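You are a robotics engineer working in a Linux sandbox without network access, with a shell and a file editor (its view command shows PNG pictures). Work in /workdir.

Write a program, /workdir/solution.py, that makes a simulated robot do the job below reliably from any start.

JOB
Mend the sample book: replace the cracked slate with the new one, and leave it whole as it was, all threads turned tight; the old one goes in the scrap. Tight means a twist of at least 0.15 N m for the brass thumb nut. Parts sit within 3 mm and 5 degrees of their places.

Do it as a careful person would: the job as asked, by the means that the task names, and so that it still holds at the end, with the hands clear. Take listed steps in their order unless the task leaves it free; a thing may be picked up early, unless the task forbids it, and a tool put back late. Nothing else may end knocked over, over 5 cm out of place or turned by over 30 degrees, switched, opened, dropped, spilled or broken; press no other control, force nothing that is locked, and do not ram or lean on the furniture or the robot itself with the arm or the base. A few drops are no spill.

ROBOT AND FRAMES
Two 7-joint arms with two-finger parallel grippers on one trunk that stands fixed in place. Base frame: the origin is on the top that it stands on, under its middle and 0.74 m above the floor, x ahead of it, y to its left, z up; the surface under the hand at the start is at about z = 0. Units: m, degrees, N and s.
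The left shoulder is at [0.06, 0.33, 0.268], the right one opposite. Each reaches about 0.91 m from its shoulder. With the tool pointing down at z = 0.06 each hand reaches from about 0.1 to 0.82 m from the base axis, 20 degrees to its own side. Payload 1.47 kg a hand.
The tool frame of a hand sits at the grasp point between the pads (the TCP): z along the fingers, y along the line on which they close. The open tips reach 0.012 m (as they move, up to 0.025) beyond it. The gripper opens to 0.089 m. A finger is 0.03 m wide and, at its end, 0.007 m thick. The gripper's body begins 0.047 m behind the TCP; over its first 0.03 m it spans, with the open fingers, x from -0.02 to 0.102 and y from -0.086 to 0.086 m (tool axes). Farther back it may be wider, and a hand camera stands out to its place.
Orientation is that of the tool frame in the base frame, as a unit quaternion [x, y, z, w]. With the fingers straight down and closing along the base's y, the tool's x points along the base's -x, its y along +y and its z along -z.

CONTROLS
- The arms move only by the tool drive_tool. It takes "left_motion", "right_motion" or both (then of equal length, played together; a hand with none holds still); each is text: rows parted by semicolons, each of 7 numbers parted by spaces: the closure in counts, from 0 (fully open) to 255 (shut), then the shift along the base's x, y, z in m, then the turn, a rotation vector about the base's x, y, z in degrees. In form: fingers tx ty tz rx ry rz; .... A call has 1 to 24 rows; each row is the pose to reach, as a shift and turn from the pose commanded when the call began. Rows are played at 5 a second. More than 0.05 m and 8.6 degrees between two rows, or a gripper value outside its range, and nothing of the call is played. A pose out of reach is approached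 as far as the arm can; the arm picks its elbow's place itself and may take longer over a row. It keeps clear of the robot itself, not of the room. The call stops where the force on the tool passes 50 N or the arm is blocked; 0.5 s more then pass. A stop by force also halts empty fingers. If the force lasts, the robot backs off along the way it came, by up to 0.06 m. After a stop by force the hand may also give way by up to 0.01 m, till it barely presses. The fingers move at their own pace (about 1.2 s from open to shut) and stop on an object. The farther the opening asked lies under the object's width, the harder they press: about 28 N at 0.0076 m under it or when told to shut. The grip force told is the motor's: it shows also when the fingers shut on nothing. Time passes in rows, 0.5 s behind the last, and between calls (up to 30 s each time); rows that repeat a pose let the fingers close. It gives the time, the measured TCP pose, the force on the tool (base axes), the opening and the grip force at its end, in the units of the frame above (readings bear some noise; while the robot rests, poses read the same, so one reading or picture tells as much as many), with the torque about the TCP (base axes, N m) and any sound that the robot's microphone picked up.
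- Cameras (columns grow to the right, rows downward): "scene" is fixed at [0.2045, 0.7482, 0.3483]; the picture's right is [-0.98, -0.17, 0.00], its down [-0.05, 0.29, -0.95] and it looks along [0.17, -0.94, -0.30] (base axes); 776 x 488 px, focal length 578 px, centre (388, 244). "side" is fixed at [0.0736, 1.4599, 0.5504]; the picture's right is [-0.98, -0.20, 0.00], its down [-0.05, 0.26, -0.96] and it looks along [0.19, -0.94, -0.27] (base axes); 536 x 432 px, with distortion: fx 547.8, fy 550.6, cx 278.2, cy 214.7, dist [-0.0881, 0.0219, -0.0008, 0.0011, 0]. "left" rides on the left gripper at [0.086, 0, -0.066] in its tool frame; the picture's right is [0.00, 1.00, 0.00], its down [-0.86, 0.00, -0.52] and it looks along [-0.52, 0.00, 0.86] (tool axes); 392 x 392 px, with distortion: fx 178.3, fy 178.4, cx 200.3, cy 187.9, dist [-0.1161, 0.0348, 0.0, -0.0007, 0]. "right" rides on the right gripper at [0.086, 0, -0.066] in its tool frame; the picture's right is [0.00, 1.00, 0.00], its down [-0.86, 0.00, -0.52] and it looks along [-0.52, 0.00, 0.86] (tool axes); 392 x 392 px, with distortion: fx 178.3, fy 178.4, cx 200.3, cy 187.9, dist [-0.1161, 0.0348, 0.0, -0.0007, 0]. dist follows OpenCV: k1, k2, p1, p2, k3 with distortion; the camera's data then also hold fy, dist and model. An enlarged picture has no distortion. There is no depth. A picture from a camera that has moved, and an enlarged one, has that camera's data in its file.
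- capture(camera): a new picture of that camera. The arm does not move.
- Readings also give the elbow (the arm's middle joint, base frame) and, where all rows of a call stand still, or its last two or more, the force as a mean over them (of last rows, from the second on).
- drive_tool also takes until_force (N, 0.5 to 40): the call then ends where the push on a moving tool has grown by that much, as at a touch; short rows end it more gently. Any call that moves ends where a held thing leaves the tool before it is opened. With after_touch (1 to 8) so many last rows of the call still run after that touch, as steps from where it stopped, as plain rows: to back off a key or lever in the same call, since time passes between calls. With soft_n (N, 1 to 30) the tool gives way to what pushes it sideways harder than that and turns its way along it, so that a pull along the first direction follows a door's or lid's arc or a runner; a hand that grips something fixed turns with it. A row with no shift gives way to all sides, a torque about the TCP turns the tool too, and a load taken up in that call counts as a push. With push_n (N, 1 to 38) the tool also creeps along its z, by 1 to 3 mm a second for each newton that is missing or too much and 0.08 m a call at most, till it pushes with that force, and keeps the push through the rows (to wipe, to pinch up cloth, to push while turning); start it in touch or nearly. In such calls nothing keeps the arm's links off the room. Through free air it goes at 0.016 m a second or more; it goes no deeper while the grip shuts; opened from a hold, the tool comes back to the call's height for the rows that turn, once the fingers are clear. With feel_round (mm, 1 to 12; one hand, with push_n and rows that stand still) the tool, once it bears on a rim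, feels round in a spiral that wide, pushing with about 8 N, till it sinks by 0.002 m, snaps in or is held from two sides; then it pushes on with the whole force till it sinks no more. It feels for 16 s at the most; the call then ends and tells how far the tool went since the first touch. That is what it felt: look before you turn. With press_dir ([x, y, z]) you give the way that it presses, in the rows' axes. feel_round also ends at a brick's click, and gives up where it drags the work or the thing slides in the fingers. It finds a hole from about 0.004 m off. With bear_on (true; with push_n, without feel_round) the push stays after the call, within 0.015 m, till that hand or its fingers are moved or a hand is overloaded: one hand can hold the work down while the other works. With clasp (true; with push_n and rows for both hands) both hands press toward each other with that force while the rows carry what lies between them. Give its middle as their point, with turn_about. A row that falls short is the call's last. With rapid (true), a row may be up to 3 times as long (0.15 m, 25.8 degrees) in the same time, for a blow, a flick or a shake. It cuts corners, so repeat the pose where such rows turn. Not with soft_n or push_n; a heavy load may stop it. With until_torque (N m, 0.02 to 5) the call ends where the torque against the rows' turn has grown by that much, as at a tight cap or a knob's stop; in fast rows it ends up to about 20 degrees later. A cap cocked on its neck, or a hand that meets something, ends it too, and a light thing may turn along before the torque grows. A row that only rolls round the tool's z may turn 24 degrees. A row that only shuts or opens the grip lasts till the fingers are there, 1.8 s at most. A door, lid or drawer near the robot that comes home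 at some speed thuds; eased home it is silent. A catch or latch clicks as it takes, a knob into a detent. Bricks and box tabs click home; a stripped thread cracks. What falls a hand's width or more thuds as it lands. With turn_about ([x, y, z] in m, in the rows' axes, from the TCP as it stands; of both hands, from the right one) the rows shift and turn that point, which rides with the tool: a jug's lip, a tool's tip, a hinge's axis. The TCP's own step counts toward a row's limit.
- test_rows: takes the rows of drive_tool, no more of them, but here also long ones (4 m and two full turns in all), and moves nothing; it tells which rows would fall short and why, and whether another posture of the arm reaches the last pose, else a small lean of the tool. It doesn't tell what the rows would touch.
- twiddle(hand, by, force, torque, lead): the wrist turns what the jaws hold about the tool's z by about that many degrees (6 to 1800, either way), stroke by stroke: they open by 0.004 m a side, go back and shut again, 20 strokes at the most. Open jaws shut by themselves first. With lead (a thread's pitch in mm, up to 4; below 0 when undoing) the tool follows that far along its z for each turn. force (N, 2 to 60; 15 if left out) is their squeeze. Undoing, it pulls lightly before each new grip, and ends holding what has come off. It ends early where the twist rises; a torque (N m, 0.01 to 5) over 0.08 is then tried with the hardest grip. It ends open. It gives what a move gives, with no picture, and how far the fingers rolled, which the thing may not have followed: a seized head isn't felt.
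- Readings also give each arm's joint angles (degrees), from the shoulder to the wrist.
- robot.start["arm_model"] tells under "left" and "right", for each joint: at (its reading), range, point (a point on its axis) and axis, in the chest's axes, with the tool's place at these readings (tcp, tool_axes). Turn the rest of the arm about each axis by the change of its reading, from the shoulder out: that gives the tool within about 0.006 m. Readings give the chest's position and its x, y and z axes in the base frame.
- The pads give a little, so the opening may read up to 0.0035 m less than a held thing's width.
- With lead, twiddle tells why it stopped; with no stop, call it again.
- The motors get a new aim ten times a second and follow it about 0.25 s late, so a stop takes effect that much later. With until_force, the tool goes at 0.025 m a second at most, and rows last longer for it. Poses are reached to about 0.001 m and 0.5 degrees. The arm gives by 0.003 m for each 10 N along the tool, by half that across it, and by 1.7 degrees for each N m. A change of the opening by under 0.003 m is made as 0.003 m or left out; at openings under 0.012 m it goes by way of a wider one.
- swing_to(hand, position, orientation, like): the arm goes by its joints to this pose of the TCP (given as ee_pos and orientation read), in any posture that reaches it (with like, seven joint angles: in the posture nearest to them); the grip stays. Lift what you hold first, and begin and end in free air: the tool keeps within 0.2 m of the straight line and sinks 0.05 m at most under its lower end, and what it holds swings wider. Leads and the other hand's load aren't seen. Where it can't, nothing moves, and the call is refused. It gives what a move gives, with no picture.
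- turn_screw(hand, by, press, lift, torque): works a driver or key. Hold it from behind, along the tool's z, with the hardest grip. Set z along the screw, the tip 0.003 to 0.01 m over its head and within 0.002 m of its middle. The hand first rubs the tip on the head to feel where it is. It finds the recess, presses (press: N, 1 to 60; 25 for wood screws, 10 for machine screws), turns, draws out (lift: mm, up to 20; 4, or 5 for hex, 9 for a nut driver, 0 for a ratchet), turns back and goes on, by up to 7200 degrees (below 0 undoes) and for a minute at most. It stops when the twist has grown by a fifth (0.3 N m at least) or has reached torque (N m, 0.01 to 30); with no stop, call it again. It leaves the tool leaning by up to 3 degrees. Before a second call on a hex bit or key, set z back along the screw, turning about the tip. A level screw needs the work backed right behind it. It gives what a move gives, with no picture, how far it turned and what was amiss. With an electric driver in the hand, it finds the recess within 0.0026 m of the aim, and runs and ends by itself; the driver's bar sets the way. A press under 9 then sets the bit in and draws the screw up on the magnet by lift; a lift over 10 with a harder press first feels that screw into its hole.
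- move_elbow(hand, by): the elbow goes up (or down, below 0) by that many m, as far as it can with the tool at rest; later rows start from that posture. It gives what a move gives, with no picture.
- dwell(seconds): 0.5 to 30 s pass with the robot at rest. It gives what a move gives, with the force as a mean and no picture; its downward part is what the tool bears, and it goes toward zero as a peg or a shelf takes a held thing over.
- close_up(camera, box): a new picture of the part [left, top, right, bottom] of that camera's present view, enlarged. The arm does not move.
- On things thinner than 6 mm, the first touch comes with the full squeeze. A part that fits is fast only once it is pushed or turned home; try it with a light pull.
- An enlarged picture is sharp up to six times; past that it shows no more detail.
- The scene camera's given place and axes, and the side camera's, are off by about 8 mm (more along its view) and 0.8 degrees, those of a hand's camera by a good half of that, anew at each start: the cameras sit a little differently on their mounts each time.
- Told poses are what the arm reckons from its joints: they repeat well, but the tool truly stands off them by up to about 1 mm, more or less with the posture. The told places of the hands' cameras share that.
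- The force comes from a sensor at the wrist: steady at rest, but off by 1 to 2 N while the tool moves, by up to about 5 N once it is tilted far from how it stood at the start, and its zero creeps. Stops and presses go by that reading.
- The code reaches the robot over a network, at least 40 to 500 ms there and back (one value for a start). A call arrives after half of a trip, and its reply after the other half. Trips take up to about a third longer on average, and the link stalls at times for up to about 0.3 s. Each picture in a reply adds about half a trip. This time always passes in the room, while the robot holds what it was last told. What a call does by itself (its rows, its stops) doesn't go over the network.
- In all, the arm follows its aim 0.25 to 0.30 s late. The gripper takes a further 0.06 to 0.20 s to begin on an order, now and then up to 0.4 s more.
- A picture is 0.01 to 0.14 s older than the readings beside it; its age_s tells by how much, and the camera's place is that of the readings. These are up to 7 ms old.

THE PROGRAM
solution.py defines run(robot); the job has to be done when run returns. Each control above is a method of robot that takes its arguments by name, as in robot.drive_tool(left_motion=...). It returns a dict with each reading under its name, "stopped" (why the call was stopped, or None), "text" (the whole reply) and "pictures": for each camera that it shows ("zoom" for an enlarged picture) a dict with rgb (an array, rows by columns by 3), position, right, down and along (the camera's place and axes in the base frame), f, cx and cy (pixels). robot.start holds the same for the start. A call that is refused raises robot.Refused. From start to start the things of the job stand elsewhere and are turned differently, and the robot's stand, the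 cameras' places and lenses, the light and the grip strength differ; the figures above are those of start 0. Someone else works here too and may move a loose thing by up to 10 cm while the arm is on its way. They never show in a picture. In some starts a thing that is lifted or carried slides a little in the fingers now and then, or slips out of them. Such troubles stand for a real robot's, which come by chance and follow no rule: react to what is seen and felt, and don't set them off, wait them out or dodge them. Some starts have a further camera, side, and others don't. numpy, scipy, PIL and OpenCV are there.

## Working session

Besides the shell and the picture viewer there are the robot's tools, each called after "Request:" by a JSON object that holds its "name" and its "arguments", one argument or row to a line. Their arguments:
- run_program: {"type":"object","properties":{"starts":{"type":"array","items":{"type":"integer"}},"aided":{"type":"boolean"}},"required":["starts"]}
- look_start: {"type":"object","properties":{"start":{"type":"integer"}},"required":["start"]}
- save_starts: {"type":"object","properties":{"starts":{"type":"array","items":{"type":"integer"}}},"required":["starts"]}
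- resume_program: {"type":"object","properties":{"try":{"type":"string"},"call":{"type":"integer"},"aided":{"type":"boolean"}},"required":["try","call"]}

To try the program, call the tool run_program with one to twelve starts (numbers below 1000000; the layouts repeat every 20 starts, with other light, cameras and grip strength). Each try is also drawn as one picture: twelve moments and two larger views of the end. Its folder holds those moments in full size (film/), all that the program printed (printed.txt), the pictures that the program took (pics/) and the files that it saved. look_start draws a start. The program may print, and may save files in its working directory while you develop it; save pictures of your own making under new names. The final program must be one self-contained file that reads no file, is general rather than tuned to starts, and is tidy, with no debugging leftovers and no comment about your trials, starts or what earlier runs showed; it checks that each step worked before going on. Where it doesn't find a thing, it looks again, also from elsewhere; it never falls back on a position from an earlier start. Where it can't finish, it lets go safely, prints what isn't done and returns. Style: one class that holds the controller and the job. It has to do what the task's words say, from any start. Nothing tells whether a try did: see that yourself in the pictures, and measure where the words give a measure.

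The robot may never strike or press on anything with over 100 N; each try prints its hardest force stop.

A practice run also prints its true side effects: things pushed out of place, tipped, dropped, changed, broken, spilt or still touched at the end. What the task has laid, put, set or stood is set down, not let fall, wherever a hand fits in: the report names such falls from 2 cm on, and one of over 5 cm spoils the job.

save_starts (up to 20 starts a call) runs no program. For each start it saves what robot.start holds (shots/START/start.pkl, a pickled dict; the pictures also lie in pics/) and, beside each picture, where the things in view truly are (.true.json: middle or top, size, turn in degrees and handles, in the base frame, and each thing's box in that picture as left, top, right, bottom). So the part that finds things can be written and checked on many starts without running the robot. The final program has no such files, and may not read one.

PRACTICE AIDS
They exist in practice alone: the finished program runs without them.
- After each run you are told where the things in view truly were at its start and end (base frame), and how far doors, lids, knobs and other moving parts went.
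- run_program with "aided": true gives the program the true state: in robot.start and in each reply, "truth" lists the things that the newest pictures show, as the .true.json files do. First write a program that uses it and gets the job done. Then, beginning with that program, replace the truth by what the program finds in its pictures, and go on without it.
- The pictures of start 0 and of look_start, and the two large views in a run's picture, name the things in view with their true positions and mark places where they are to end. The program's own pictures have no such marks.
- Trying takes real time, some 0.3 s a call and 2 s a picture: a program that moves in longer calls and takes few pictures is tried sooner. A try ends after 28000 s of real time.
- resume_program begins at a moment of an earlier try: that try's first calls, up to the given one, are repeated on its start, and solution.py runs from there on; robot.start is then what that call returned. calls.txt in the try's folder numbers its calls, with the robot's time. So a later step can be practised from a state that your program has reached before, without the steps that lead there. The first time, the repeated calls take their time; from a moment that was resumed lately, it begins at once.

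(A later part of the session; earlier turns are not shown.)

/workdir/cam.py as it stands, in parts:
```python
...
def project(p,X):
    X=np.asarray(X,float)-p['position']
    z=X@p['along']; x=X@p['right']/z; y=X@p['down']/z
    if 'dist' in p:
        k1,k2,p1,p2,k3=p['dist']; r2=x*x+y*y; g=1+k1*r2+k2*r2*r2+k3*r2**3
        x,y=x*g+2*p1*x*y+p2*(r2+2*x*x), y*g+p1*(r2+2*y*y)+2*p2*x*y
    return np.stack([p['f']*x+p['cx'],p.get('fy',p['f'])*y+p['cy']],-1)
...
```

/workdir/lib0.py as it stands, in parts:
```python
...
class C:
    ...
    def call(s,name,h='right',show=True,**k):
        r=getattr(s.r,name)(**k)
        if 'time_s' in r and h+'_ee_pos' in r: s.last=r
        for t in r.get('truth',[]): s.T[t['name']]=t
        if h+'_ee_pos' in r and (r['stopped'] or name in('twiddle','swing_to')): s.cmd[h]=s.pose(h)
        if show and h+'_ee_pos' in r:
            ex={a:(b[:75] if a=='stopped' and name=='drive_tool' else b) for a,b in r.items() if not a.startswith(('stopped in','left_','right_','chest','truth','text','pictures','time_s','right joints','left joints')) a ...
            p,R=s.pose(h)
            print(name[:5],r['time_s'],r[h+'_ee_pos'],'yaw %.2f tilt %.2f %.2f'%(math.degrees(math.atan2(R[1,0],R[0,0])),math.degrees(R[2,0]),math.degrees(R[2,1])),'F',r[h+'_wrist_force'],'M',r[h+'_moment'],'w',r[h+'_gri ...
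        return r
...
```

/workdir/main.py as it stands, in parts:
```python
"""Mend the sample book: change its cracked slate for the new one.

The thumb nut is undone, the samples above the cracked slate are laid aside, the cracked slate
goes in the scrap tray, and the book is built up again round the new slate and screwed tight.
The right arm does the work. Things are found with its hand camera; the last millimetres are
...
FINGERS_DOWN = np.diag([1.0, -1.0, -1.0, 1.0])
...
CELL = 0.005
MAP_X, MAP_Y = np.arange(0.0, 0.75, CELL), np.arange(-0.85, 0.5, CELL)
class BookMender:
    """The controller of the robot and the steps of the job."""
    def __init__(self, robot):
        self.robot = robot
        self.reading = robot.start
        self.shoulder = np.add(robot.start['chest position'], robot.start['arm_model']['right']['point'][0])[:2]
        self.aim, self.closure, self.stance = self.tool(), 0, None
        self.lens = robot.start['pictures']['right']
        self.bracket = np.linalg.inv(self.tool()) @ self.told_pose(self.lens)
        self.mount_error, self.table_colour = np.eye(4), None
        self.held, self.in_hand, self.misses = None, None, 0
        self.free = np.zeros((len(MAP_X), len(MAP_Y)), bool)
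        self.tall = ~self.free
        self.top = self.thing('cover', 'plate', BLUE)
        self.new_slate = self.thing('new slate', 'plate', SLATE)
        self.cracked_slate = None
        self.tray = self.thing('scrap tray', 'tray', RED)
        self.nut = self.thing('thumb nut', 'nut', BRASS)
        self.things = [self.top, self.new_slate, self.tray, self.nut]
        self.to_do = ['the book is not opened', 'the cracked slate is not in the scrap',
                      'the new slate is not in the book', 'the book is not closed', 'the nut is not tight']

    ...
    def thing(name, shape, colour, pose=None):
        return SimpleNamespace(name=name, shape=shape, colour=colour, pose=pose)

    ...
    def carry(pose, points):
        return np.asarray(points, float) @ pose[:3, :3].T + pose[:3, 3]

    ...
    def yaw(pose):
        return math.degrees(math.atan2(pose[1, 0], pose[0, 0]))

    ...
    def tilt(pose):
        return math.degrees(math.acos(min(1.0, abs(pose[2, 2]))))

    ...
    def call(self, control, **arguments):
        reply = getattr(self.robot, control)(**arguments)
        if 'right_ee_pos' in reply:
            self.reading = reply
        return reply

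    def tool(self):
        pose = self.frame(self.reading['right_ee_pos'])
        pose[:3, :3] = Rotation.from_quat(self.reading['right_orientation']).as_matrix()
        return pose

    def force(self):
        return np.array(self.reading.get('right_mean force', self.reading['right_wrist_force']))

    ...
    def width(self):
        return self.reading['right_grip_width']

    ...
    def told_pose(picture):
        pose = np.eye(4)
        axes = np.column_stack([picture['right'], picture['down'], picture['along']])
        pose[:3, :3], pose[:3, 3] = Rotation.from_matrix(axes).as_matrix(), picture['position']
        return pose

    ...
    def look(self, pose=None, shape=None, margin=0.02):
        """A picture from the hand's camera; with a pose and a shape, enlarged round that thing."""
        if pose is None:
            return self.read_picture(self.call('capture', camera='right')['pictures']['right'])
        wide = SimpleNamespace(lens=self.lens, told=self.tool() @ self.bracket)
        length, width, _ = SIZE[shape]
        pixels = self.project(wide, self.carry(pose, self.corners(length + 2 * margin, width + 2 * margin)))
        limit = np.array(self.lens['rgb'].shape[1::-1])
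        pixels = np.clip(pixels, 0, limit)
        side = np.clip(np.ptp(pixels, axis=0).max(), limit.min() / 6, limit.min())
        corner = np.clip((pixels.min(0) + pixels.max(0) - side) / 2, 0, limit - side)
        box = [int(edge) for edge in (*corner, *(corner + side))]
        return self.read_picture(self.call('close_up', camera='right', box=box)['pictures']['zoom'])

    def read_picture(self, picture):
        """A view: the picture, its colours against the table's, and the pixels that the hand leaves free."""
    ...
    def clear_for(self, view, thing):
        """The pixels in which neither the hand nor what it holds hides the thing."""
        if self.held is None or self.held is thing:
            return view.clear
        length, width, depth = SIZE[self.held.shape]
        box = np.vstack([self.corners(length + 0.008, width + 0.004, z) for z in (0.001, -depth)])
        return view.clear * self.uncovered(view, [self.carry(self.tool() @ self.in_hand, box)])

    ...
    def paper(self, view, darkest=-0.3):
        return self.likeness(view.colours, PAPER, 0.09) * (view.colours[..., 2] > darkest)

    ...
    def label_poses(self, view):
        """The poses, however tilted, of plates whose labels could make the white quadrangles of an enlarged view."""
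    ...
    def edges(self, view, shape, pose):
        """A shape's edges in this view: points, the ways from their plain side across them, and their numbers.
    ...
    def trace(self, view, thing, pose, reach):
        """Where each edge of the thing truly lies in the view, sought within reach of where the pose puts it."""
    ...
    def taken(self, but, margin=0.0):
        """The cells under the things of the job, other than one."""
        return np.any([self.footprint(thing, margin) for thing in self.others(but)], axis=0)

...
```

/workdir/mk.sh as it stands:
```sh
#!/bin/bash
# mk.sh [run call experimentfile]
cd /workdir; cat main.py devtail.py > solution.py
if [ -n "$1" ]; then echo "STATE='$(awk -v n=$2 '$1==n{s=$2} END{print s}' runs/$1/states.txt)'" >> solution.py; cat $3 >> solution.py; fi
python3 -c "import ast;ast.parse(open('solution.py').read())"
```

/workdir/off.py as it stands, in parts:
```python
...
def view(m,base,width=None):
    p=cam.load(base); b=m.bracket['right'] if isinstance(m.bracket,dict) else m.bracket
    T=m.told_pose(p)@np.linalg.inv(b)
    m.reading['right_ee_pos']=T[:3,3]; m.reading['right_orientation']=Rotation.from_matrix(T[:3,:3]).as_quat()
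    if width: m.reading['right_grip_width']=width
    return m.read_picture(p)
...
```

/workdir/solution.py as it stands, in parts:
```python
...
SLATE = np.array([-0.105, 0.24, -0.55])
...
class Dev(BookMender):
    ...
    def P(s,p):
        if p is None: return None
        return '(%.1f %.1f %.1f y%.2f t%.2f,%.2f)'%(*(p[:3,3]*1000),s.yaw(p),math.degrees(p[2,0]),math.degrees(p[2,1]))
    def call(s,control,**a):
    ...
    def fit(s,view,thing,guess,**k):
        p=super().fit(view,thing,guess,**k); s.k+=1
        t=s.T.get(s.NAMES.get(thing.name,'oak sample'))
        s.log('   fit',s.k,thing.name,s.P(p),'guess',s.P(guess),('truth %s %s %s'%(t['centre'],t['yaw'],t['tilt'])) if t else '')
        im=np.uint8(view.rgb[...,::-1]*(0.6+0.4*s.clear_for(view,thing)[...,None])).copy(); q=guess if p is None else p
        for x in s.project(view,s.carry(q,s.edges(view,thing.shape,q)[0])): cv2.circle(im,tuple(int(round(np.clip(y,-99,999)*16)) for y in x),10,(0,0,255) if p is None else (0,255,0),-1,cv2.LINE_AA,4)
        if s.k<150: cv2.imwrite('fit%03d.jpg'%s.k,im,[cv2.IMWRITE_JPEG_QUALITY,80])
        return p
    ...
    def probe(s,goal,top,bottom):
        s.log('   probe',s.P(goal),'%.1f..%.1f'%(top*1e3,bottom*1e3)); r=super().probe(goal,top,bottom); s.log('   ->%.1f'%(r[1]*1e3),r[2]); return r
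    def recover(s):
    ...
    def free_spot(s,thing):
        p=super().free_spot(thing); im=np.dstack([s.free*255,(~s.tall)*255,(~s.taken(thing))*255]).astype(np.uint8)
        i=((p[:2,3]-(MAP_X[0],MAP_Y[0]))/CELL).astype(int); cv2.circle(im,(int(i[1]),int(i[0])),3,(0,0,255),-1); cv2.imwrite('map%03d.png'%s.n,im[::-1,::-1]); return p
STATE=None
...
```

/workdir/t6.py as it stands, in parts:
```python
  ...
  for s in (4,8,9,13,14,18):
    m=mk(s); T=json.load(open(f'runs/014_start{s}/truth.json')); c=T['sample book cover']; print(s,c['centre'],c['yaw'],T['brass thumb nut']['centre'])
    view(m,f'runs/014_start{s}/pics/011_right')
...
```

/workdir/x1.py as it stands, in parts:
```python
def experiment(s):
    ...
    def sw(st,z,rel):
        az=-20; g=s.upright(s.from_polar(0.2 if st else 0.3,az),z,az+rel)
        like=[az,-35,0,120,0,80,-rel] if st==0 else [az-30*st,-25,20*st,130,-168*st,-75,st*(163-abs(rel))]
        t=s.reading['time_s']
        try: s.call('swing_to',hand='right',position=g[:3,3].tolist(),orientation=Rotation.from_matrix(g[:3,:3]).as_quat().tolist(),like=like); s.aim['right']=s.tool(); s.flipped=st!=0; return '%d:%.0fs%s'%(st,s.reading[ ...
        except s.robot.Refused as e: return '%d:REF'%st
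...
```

```bash
cd /workdir && cat > devtail.py <<'EOF'


import pickle, traceback, sys, zlib, base64
class Dev(BookMender):
    NAMES={'cover':'sample book cover','new slate':'new slate','scrap tray':'scrap tray','thumb nut':'brass thumb nut','cracked slate':'cracked slate'}
    OWN=('f','g','n','k','T','robot','reading')
    def __init__(s,robot,state=None):
        s.f=open('log.txt','w'); s.g=open('states.txt','w'); s.n=0; s.k=0; s.T={}
        if state:
            s.robot=robot; s.n,d=pickle.loads(zlib.decompress(base64.b64decode(state))); s.__dict__.update(d)
            s.reading=robot.start if 'right_ee_pos' in robot.start else d['last']
        else: super().__init__(robot)
        s.keep(robot.start)
    def dump(s):
        d={k:v for k,v in s.__dict__.items() if k not in s.OWN}
        d['lens']={**s.lens,'rgb':np.zeros_like(s.lens['rgb'])}
        d['last']={k:v for k,v in s.reading.items() if k not in('pictures','truth','text')}
        print(s.n,base64.b64encode(zlib.compress(pickle.dumps((s.n,d)),6)).decode(),file=s.g,flush=True)
    def keep(s,r):
        for t in r.get('truth',[]): s.T[t['name']]=t
    def log(s,*a): print(*a,file=s.f,flush=True)
    def P(s,p):
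        if p is None: return None
        return '(%.1f %.1f %.1f y%.2f t%.2f,%.2f)'%(*(p[:3,3]*1000),s.yaw(p),math.degrees(p[2,0]),math.degrees(p[2,1]))
    def call(s,control,**a):
        if control in('capture','close_up'): s.dump()
        s.n+=1
        try: r=super().call(control,**a)
        except Exception as e:
            s.log(s.n,control,'REFUSED',e); raise
        s.keep(r); h='right'
        fr=sys._getframe(1); st=[]
        while fr and len(st)<2:
            n=fr.f_code.co_name
            if n not in('play','move','call','wrapped','look'): st.append(n)
            fr=fr.f_back
        if control in('capture','close_up'): s.log(s.n,'PIC','<'.join(st))
        elif 'right_ee_pos' in r:
            ex={k:(v[:160] if isinstance(v,str) else v) for k,v in r.items() if not k.startswith(('left_','right_','chest','truth','text','pictures','time_s','right joints','left joints')) and v is not None}
            s.log(s.n,'%.0fs'%r['time_s'],'<'.join(st),s.P(s.tool()),'F',s.force().round(1).tolist(),'M',r[h+'_moment'],'w%.1f'%(1000*s.width()),'q',[round(x) for x in r[h+'_joint angles']],ex or '')
        return r
    def fit(s,view,thing,guess,**k):
        p=super().fit(view,thing,guess,**k); s.k+=1
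        t=s.T.get(s.NAMES.get(thing.name,'oak sample'))
        s.log('   fit',s.k,thing.name,s.P(p),'guess',s.P(guess),('truth %s %s %s'%(t['centre'],t['yaw'],t['tilt'])) if t else '')
        im=np.uint8(view.rgb[...,::-1]*(0.6+0.4*s.clear_for(view,thing)[...,None])).copy(); q=guess if p is None else p
        for x in s.project(view,s.carry(q,s.edges(view,thing.shape,q)[0])): cv2.circle(im,tuple(int(round(np.clip(y,-99,999)*16)) for y in x),10,(0,0,255) if p is None else (0,255,0),-1,cv2.LINE_AA,4)
        if s.k<200: cv2.imwrite('fit%03d.jpg'%s.k,im,[cv2.IMWRITE_JPEG_QUALITY,80])
        return p
    def calibrate(s):
        ok=super().calibrate(); e=s.mount_error; s.log('   mount',ok,(e[:3,3]*1000).round(1),Rotation.from_matrix(e[:3,:3]).as_rotvec(degrees=True).round(2),s.P(s.top.pose)); return ok
    def inspect_load(s):
        ok=super().inspect_load(); s.log('   in hand',ok,s.P(FINGERS_DOWN@s.in_hand)); return ok
    def feed(s,goal,a,b,**k):
        s.dump(); s.log('   FEED',s.P(goal),'%.1f..%.1f'%(a*1e3,b*1e3)); n=s.n; r=super().feed(goal,a,b,**k); s.log('   FED',s.P(r[0]),r[1],s.n-n,'calls'); return r
    def recover(s):
        s.dump(); s.log('   RECOVER',sys.exc_info()[1]); return super().recover()
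    def note(s,thing,pose):
        r=super().note(thing,pose); s.log('   NOTE',thing.name,s.P(thing.pose),'moved %.1f'%(r*1e3)); return r
    def clear_grip(s,thing):
        r=super().clear_grip(thing); s.log('   GRIP',thing.name,r and (r[0],s.P(np.linalg.inv(thing.pose)@r[1]@FINGERS_DOWN),r[2])); return r
    def silhouette_pose(s,*a):
        r=super().silhouette_pose(*a); s.log('   SILHOUETTE',s.P(r)); return r
    def free_spot(s,thing):
        p=super().free_spot(thing); im=np.dstack([s.free*255,(~s.tall)*255,(~s.taken(thing))*255]).astype(np.uint8)
        s.log('   SPOT',thing.name,s.P(p))
        i=((p[:2,3]-(MAP_X[0],MAP_Y[0]))/CELL).astype(int); cv2.circle(im,(int(i[1]),int(i[0])),3,(0,0,255),-1); cv2.imwrite('map%03d.png'%s.n,im[::-1,::-1]); return p
STATE=None
def run(robot):
    d=Dev(robot,STATE)
    try: experiment(d) if STATE else d.run()
    except Exception: traceback.print_exc(file=sys.stdout)
    print('calls',d.n,'time',d.reading['time_s'])
EOF
./mk.sh; ls runs; cat cam.py; ls runs/018_start14/pics | head -50; nproc
```

```text
002_start0
003_start0
004_start0
005_start0
006_start0
007_start0
008_start0
009_start0
010_start0
011_start0
012_start0
013_start0
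014_start13
014_start14
014_start18
014_start4
014_start8
014_start9
015_start8
016_start15
017_start15
018_start0
018_start13
018_start14
018_start18
018_start4
018_start9
019_start18
020_start13
021_start15
import numpy as np, cv2, json
def load(base):
    p=json.load(open(base+'.json'))
    for k in ('position','right','down','along','dist'):
        if k in p: p[k]=np.array(p[k],float)
    p['rgb']=cv2.imread(base+'.png')[:,:,::-1].copy()
    return p
def project(p,X):
    X=np.asarray(X,float)-p['position']
    z=X@p['along']; x=X@p['right']/z; y=X@p['down']/z
    if 'dist' in p:
        k1,k2,p1,p2,k3=p['dist']; r2=x*x+y*y; g=1+k1*r2+k2*r2*r2+k3*r2**3
        x,y=x*g+2*p1*x*y+p2*(r2+2*x*x), y*g+p1*(r2+2*y*y)+2*p2*x*y
    return np.stack([p['f']*x+p['cx'],p.get('fy',p['f'])*y+p['cy']],-1)
def ortho(p,c,yaw,z,L,W,res):
    a=np.radians(yaw); u=np.array([np.cos(a),np.sin(a),0]); v=np.array([-np.sin(a),np.cos(a),0])
    xs=np.arange(-L/2,L/2,res)+res/2; ys=-(np.arange(-W/2,W/2,res)+res/2)
    P=np.array([c[0],c[1],z])+xs[None,:,None]*u+ys[:,None,None]*v
    uv=project(p,P).astype(np.float32)
    return cv2.remap(p['rgb'],uv[...,0],uv[...,1],cv2.INTER_CUBIC)
000_left.json
000_left.png
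000_right.json
000_right.png
000_scene.json
000_scene.png
000_side.json
000_side.png
006_right.json
006_right.png
007_zoom.json
007_zoom.png
009_zoom.json
009_zoom.png
010_zoom.json
010_zoom.png
013_right.json
013_right.png
015_right.json
015_right.png
018_zoom.json
018_zoom.png
021_zoom.json
021_zoom.png
023_zoom.json
023_zoom.png
026_zoom.json
026_zoom.png
028_zoom.json
028_zoom.png
031_zoom.json
031_zoom.png
140_zoom.json
140_zoom.png
141_right.json
141_right.png
144_right.json
144_right.png
145_zoom.json
145_zoom.png
146_zoom.json
146_zoom.png
148_zoom.json
148_zoom.png
149_right.json
149_right.png
159_zoom.json
159_zoom.png
169_zoom.json
169_zoom.png
2
```

```bash
cd /workdir && cat > off.py <<'EOF'
import sys,pickle,json,glob,time,zlib,base64,numpy as np,cv2,types
import main,cam
from main import *
np.set_printoptions(precision=4,suppress=True,linewidth=200)
def raw(run,n):
    line=[l for l in open(f'runs/{run}/states.txt') if int(l.split()[0])<=n][-1]
    return pickle.loads(zlib.decompress(base64.b64decode(line.split()[1])))[1]
def load(run,n):
    d=raw(run,n)
    m=BookMender.__new__(BookMender); m.__dict__.update(d); m.reading=dict(d['last']); return m
def old(run,n):
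    d=raw(run,n); S=int(run.split('start')[1])%20
    m=BookMender(types.SimpleNamespace(start=pickle.load(open(f'shots/{S}/start.pkl','rb'))))
    m.reading=dict(d['last']); m.stance=0
    for k in('mount_error','bracket','table_colour'):
        v=d[k]; setattr(m,k,v['right'] if isinstance(v,dict) else v)
    m.free,m.tall=d['free'],d['tall']
    m.top.pose=d['cover'].pose; m.tray.pose=d['tray'].pose; m.new_slate.pose=d['new_slate'].pose; m.nut.pose=d['nut'].pose
    m.d=d
    return m
def view(m,base,width=None):
    p=cam.load(base); b=m.bracket
    T=m.told_pose(p)@np.linalg.inv(b)
    m.reading['right_ee_pos']=T[:3,3]; m.reading['right_orientation']=Rotation.from_matrix(T[:3,:3]).as_quat()
    if width: m.reading['right_grip_width']=width
    return m.read_picture(p)
def draw(m,v,thing,pose,k=2):
    im=cv2.resize(np.uint8(v.rgb[...,::-1]*(0.6+0.4*m.clear_for(v,thing)[...,None])),None,fx=k,fy=k,interpolation=cv2.INTER_CUBIC)
    if pose is not None:
        mk_=m.trace(v,thing,pose,0.002)
        for p in mk_.seen: cv2.circle(im,tuple(int(round((x*k+.5*(k-1))*16)) for x in p),20,(0,255,0),-1,cv2.LINE_AA,4)
        for p in m.project(v,m.carry(pose,m.edges(v,thing.shape,pose)[0])): cv2.circle(im,tuple(int(round((x*k+.5*(k-1))*16)) for x in p),10,(0,0,255),-1,cv2.LINE_AA,4)
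    return im
def show(m,p): return None if p is None else (np.round(p[:3,3]*1000,1).tolist(),round(m.yaw(p),2),round(m.tilt(p),2))
EOF
ls runs/018_start9/pics/*.png | xargs -n1 basename | tr '\n' ' '; echo; ls runs/018_start14/pics/*.png | xargs -n1 basename | tr '\n' ' '; echo; grep -v '^[0-9]' runs/018_start9/log.txt | cut -c1-220 | tail -40;  grep -v '^[0-9]' runs/018_start14/log.txt | cut -c1-220 | tail -30
```

```text
000_left.png 000_right.png 000_scene.png 000_side.png 006_right.png 007_zoom.png 009_zoom.png 010_zoom.png 013_right.png 016_right.png 019_zoom.png 021_zoom.png 024_zoom.png 026_zoom.png 029_zoom.png 031_zoom.png 135_zoom.png 144_zoom.png 146_zoom.png 147_zoom.png 157_zoom.png 165_zoom.png 167_zoom.png 168_zoom.png 178_zoom.png 186_zoom.png 189_zoom.png 190_zoom.png 200_zoom.png 202_zoom.png 207_zoom.png 210_zoom.png 219_zoom.png 222_right.png 223_zoom.png 225_zoom.png 227_right.png 232_zoom.png 242_zoom.png 244_right.png 246_right.png 247_zoom.png 249_zoom.png 252_right.png 254_right.png 255_zoom.png 257_zoom.png 259_right.png 262_right.png 263_zoom.png 265_zoom.png 267_right.png 269_right.png 270_zoom.png 273_zoom.png 275_right.png 277_right.png 278_zoom.png 280_zoom.png 285_zoom.png 286_right.png 288_right.png 289_zoom.png 290_zoom.png 291_zoom.png 293_zoom.png 294_right.png 303_zoom.png 305_zoom.png 314_zoom.png 317_right.png 319_right.png 320_zoom.png 322_zoom.png 324_right.png 326_right.png 327_zoom.png 330_zoom.png 332_right.png 334_right.png 335_zoom.png 337_zoom.png 
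000_left.png 000_right.png 000_scene.png 000_side.png 006_right.png 007_zoom.png 009_zoom.png 010_zoom.png 013_right.png 015_right.png 018_zoom.png 021_zoom.png 023_zoom.png 026_zoom.png 028_zoom.png 031_zoom.png 140_zoom.png 141_right.png 144_right.png 145_zoom.png 146_zoom.png 148_zoom.png 149_right.png 159_zoom.png 169_zoom.png 171_zoom.png 172_zoom.png 183_zoom.png 190_zoom.png 193_zoom.png 194_zoom.png 203_zoom.png 211_zoom.png 213_zoom.png 214_zoom.png 225_zoom.png 226_right.png 229_right.png 230_zoom.png 231_zoom.png 232_zoom.png 233_zoom.png 235_right.png 236_zoom.png 237_zoom.png 238_zoom.png 241_right.png 242_zoom.png 243_zoom.png 244_zoom.png 246_zoom.png 247_right.png 250_zoom.png 259_zoom.png 261_zoom.png 270_zoom.png 275_zoom.png 285_zoom.png 295_zoom.png 304_zoom.png 314_zoom.png 
   fit 45 sample None guess (400.5 111.9 35.4 y-118.87 t-0.00,0.00) truth [0.4, 0.121, 0.005] -120.0 0
   fit 46 sample None guess (388.5 129.9 35.4 y-120.00 t0.00,0.00) truth [0.4, 0.121, 0.005] -120.0 0
   fit 47 sample (400.2 111.7 25.3 y-118.87 t2.40,1.68) guess (402.0 106.0 35.4 y-120.00 t0.00,0.00) truth [0.4, 0.121, 0.005] -120.0 0
   fit 48 sample None guess (400.2 111.7 35.4 y-118.87 t-0.00,0.00) truth [0.4, 0.121, 0.005] -120.0 0
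   fit 49 sample None guess (388.2 129.7 35.4 y-120.00 t0.00,0.00) truth [0.4, 0.121, 0.005] -120.0 0
   TEXT time_s: 470.7 | left_ee_pos: [0.2564, 0.3646, 0.5203] | left_orientation: [0.996, 0.088, 0.001, 0.0] | left_wrist_force: [-0.2, 0.2, -0.3] | left_moment: [-0.03, -0.02, -0.01] | left_grip_width: 0.0888 | left_gri
   TROUBLE the new slate left the fingers
   state 239
   fit 50 new slate None guess (362.2 100.4 10.0 y-179.78 t-0.00,0.00) truth [0.369, 0.101, 0.022] 172.0 9
   fit 51 new slate None guess (364.2 100.4 10.0 y172.00 t0.00,0.00) truth [0.369, 0.101, 0.022] 172.0 9
   fit 52 new slate None guess (362.2 100.4 10.0 y-179.78 t-0.00,0.00) truth [0.369, 0.101, 0.022] 172.0 9
   fit 53 new slate None guess (365.2 100.4 10.0 y172.00 t0.00,0.00) truth [0.369, 0.101, 0.022] 172.0 9
   fit 54 new slate None guess (366.0 100.0 10.0 y172.00 t0.00,0.00) truth [0.369, 0.101, 0.022] 172.0 9
   fit 55 new slate None guess (366.0 98.0 10.0 y172.00 t0.00,0.00) truth [0.369, 0.101, 0.022] 172.0 9
   fit 56 new slate None guess (315.0 106.0 10.0 y-8.00 t0.00,0.00) truth [0.369, 0.101, 0.022] 172.0 9
   fit 57 new slate None guess (343.0 102.0 10.0 y-8.00 t0.00,0.00) truth [0.369, 0.101, 0.022] 172.0 9
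   fit 58 new slate (370.2 98.9 38.2 y171.88 t1.50,-0.51) guess (372.0 100.0 45.4 y172.00 t0.00,0.00) truth [0.369, 0.101, 0.022] 172.0 9
   fit 59 new slate None guess (370.2 98.9 45.4 y171.88 t0.00,0.00) truth [0.369, 0.101, 0.022] 172.0 9
   fit 60 new slate None guess (376.2 98.9 45.4 y172.00 t0.00,0.00) truth [0.369, 0.101, 0.022] 172.0 9
   fit 61 new slate None guess (370.2 98.9 45.4 y171.88 t0.00,0.00) truth [0.369, 0.101, 0.022] 172.0 9
   fit 62 new slate (371.9 99.7 34.9 y172.24 t3.50,-0.39) guess (376.2 98.9 45.4 y172.00 t0.00,0.00) truth [0.369, 0.101, 0.022] 172.0 9
   TROUBLE the fingers missed the new slate
   state 256
   fit 63 new slate None guess (371.9 99.7 34.9 y172.24 t3.50,-0.39) truth [0.365, 0.067, 0.015] 176.0 0
   fit 64 new slate (364.7 66.5 22.2 y176.66 t-0.82,-0.51) guess (371.9 69.7 34.9 y176.00 t0.00,0.00) truth [0.365, 0.067, 0.015] 176.0 0
   fit 65 new slate (363.7 66.2 19.7 y176.45 t-0.22,0.12) guess (364.7 66.5 22.2 y176.66 t0.00,0.00) truth [0.365, 0.067, 0.015] 176.0 0
   state 267
   fit 66 sample None guess (400.2 111.7 35.4 y-118.87 t-0.00,0.00) truth [0.396, 0.099, 0.005] -121.0 0
   fit 67 sample None guess (390.2 115.7 35.4 y-120.00 t0.00,0.00) truth [0.396, 0.099, 0.005] -121.0 0
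   fit 68 sample (397.0 90.4 24.9 y-119.94 t2.62,1.62) guess (399.0 85.0 35.4 y-120.00 t0.00,0.00) truth [0.396, 0.099, 0.005] -121.0 0
   fit 69 sample None guess (397.0 90.4 35.4 y-119.94 t-0.00,0.00) truth [0.396, 0.099, 0.005] -121.0 0
   fit 70 sample None guess (385.0 108.4 35.4 y-120.00 t0.00,0.00) truth [0.396, 0.099, 0.005] -121.0 0
   fit 71 sample (396.7 90.5 24.9 y-119.98 t2.57,1.66) guess (399.0 85.0 35.4 y-120.00 t0.00,0.00) truth [0.396, 0.099, 0.005] -121.0 0
   fit 72 sample None guess (396.7 90.5 35.4 y-119.98 t-0.00,0.00) truth [0.396, 0.099, 0.005] -121.0 0
   fit 73 sample None guess (384.7 108.5 35.4 y-120.00 t0.00,0.00) truth [0.396, 0.099, 0.005] -121.0 0
   fit 74 sample (396.8 90.7 25.0 y-119.94 t2.56,1.65) guess (399.0 85.0 35.4 y-120.00 t0.00,0.00) truth [0.396, 0.099, 0.005] -121.0 0
   fit 75 sample None guess (396.8 90.7 35.4 y-119.94 t-0.00,0.00) truth [0.396, 0.099, 0.005] -121.0 0
   fit 76 sample None guess (384.8 108.7 35.4 y-120.00 t0.00,0.00) truth [0.396, 0.099, 0.005] -121.0 0
   TEXT time_s: 582.5 | left_ee_pos: [0.2564, 0.3646, 0.5203] | left_orientation: [0.996, 0.088, 0.001, 0.0] | left_wrist_force: [-0.2, 0.3, -0.2] | left_moment: [-0.05, -0.04, 0.01] | left_grip_width: 0.0888 | left_grip
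   TROUBLE the new slate left the fingers
   state 206
   fit 55 cracked slate None guess (193.3 71.2 10.0 y-114.33 t-0.00,0.00) truth [0.201, 0.006, 0.023] -127.0 12
   fit 56 cracked slate None guess (193.3 71.2 10.0 y-114.33 t-0.00,0.00) truth [0.201, 0.006, 0.023] -127.0 12
   fit 57 cracked slate (198.7 -10.0 11.5 y-134.49 t-0.92,0.97) guess (199.3 -6.8 10.0 y-132.00 t0.00,0.00) truth [0.201, 0.006, 0.023] -127.0 12
   fit 58 cracked slate None guess (198.7 -10.0 11.5 y-134.49 t-0.00,0.00) truth [0.201, 0.006, 0.023] -127.0 12
   fit 59 cracked slate (199.4 3.6 25.2 y-126.78 t-11.09,-1.63) guess (198.7 4.0 11.5 y-124.00 t0.00,0.00) truth [0.201, 0.006, 0.023] -127.0 12
   state 218
   fit 60 scrap tray (307.2 132.3 25.6 y72.88 t-0.00,0.00) guess (308.8 122.5 26.0 y73.28 t0.00,0.00) truth [0.307, 0.133, 0.013] -106.0 0
   fit 61 cracked slate (307.5 132.2 128.0 y-107.44 t-1.38,1.26) guess (307.7 131.9 125.8 y-107.09 t-0.21,0.19) truth [0.308, 0.134, 0.124] -107.0 2
   in hand True (0.5 0.5 -12.3 y179.81 t-1.29,1.19)
   state 228
   fit 62 cracked slate (308.0 132.7 13.4 y-107.50 t0.27,-0.35) guess (307.6 132.0 14.1 y-107.45 t-0.00,0.00) truth [0.309, 0.134, 0.009] -107.0 0
   state 230
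   fit 63 new slate (210.4 -320.3 10.8 y-42.58 t0.47,0.26) guess (212.3 -332.0 10.0 y-43.01 t-0.00,0.00) truth [0.211, -0.318, 0.005] -43.0 0
   TEXT time_s: 420.1 | left_ee_pos: [0.2572, 0.3646, 0.5202] | left_orientation: [0.996, 0.086, 0.001, 0.0] | left_wrist_force: [0.0, 0.5, 0.3] | left_moment: [-0.07, -0.01, 0.0] | left_grip_width: 0.0889 | left_gripper
   TROUBLE the new slate left the fingers
   state 243
   fit 64 new slate (208.4 -320.1 10.1 y-43.32 t0.19,0.01) guess (209.7 -320.5 10.0 y-42.59 t-0.00,0.00) truth [0.209, -0.319, 0.005] -43.0 0
   TEXT time_s: 434.1 | left_ee_pos: [0.2571, 0.3647, 0.5202] | left_orientation: [0.996, 0.086, 0.001, 0.0] | left_wrist_force: [0.2, 0.3, -0.1] | left_moment: [-0.04, 0.03, 0.0] | left_grip_width: 0.0889 | left_gripper
   TROUBLE the new slate left the fingers
   state 252
   fit 65 new slate (208.0 -318.9 9.9 y-43.87 t0.26,0.21) guess (208.0 -320.1 10.0 y-43.32 t-0.00,0.00) truth [0.209, -0.317, 0.005] -44.0 0
   TEXT time_s: 446.9 | left_ee_pos: [0.2571, 0.3647, 0.5202] | left_orientation: [0.996, 0.086, 0.001, 0.0] | left_wrist_force: [0.4, 0.3, -0.2] | left_moment: [-0.04, 0.05, -0.01] | left_grip_width: 0.0889 | left_gripp
   TROUBLE the new slate left the fingers
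   state 261
   fit 66 new slate (205.4 -320.4 9.9 y-42.84 t0.16,-0.08) guess (207.9 -319.5 10.0 y-43.83 t-0.00,0.00) truth [0.206, -0.319, 0.005] -43.0 0
   fit 67 new slate (249.0 -499.8 126.3 y-110.07 t0.01,0.19) guess (249.8 -500.1 125.8 y-109.98 t-0.11,0.01) truth [0.251, -0.499, 0.121] -110.0 0
   in hand True (-0.5 -1.2 -14.4 y-0.12 t0.00,0.00)
   state 277
   TROUBLE it found no way there; nothing moved
```

```bash
cd /workdir && cat > t9.py <<'EOF'
from off import *
ims=[]
for run,n,pics in (('018_start9',239,['242','247','249','255','257','263']),('018_start14',206,['211','213','214','225'])):
    m=old(run,n)
    for p in pics:
        import os
        base=f'runs/{run}/pics/{p}_zoom'
        v=view(m,base,0.066)
        t=time.time(); L=m.label_poses(v); print(run,p,len(L),'%.2fs'%(time.time()-t))
        th=m.thing('s','plate',SLATE); best=None
        for q in L:
            f=m.fit(v,th,q,height_slack=0.01,tilt_slack=10.0); print('   ',show(m,q),'->',show(m,f))
            if f is not None: best=f
        im=draw(m,v,th,best,1); cv2.putText(im,p,(5,20),0,.6,(0,0,255),2); ims.append(cv2.resize(im,(392,392)))
while len(ims)%5: ims.append(ims[0]*0)
cv2.imwrite('v/a.png',np.vstack([np.hstack(ims[i:i+5]) for i in range(0,len(ims),5)]))
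EOF
python3 t9.py
```

```text
018_start9 242 4 0.09s
    ([400.7, 117.7, 3.4], -119.82, 4.38) -> ([398.7, 120.7, 9.8], -119.8, 1.13)
    ([402.7, 118.1, 0.3], -132.9, 60.25) -> None
    ([392.7, 103.8, 3.6], 60.18, 4.38) -> None
    ([393.0, 107.7, 7.6], 47.1, 60.25) -> ([394.4, 105.0, 5.2], 54.12, 65.26)
018_start9 247 4 0.07s
    ([397.6, 131.1, -13.3], -119.11, 6.78) -> ([399.2, 120.9, 6.0], -119.88, 0.29)
    ([397.2, 127.6, -8.1], -135.9, 61.12) -> None
    ([389.8, 117.1, -13.6], 60.89, 6.78) -> None
    ([388.6, 119.3, -18.8], 44.1, 61.12) -> ([390.5, 120.4, -16.6], 42.91, 53.91)
018_start9 249 4 0.07s
    ([400.8, 117.0, 2.2], -120.48, 4.22) -> ([398.6, 120.5, 10.0], -119.81, 1.37)
    ([402.7, 117.3, -0.6], -131.88, 58.74) -> None
    ([392.7, 103.2, 2.8], 59.52, 4.22) -> None
    ([393.0, 106.6, 6.3], 48.12, 58.74) -> None
018_start9 255 3 0.07s
    ([397.4, 132.9, -15.6], -119.77, 6.83) -> ([398.9, 121.6, 4.8], -119.95, 0.53)
    ([396.9, 129.4, -10.2], -135.49, 60.23) -> None
    ([389.4, 119.0, -16.2], 60.23, 6.83) -> None
018_start9 257 4 0.07s
    ([400.2, 118.2, 4.9], -118.79, 4.0) -> ([398.8, 120.5, 9.9], -119.72, 0.74)
    ([402.5, 118.7, 1.3], -133.83, 60.31) -> None
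    ([392.5, 104.2, 4.4], 61.21, 4.0) -> None
    ([392.8, 108.6, 8.9], 46.17, 60.31) -> None
018_start9 263 4 0.07s
    ([398.6, 129.6, -10.7], -118.74, 7.9) -> ([399.8, 120.2, 6.7], -119.87, 0.27)
    ([398.1, 125.9, -5.0], -136.83, 62.91) -> None
    ([390.9, 115.6, -10.6], 61.26, 7.9) -> None
    ([389.6, 117.9, -16.0], 43.17, 62.91) -> ([391.2, 118.9, -14.4], 42.67, 54.37)
018_start14 211 4 0.07s
    ([134.7, 69.7, -2.6], 79.22, 6.84) -> None
    ([135.6, 74.6, 2.2], 78.49, 41.6) -> None
    ([137.7, 85.3, -4.5], -100.78, 6.84) -> ([138.4, 90.3, 9.2], -100.24, 0.76)
    ([137.9, 86.4, -8.4], -101.51, 41.6) -> ([138.4, 90.3, 9.2], -100.24, 0.72)
018_start14 213 2 0.07s
    ([207.5, -331.6, -1.0], -115.6, 27.27) -> None
    ([201.2, -344.7, -7.6], 64.4, 27.27) -> None
018_start14 214 2 0.07s
    ([204.2, -340.5, -8.5], -115.65, 26.65) -> None
    ([197.8, -353.6, -15.1], 64.35, 26.65) -> None
018_start14 225 4 0.07s
    ([132.0, 72.3, 2.2], 79.78, 6.64) -> None
    ([134.6, 76.7, 7.0], 94.56, 60.36) -> None
    ([134.8, 88.0, 1.4], -100.22, 6.64) -> ([138.3, 90.5, 9.6], -100.11, 0.72)
    ([133.5, 89.6, -2.4], -85.44, 60.36) -> ([138.3, 90.5, 9.6], -100.04, 1.19)
```

```bash
cd /workdir && cat > t9.py <<'EOF'
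from off import *
ims=[]
for run,n,pics in (('018_start9',239,['242','247','249']),('018_start14',206,['211','213','225'])):
    m=old(run,n); row=[]
    for p in pics:
        base=f'runs/{run}/pics/{p}_zoom'
        v=view(m,base,0.066)
        mask=m.paper(v,-0.1)*v.clear
        row.append(np.vstack([cv2.resize(np.uint8(v.rgb[...,::-1]),(330,330)),cv2.resize(np.uint8(np.dstack([mask,mask,np.maximum(mask,0.4*(1-v.clear))])*255),(330,330))]))
    ims+=row
cv2.imwrite('v/a.png',np.hstack(ims))
EOF
python3 t9.py
```

```text
(no output)
```

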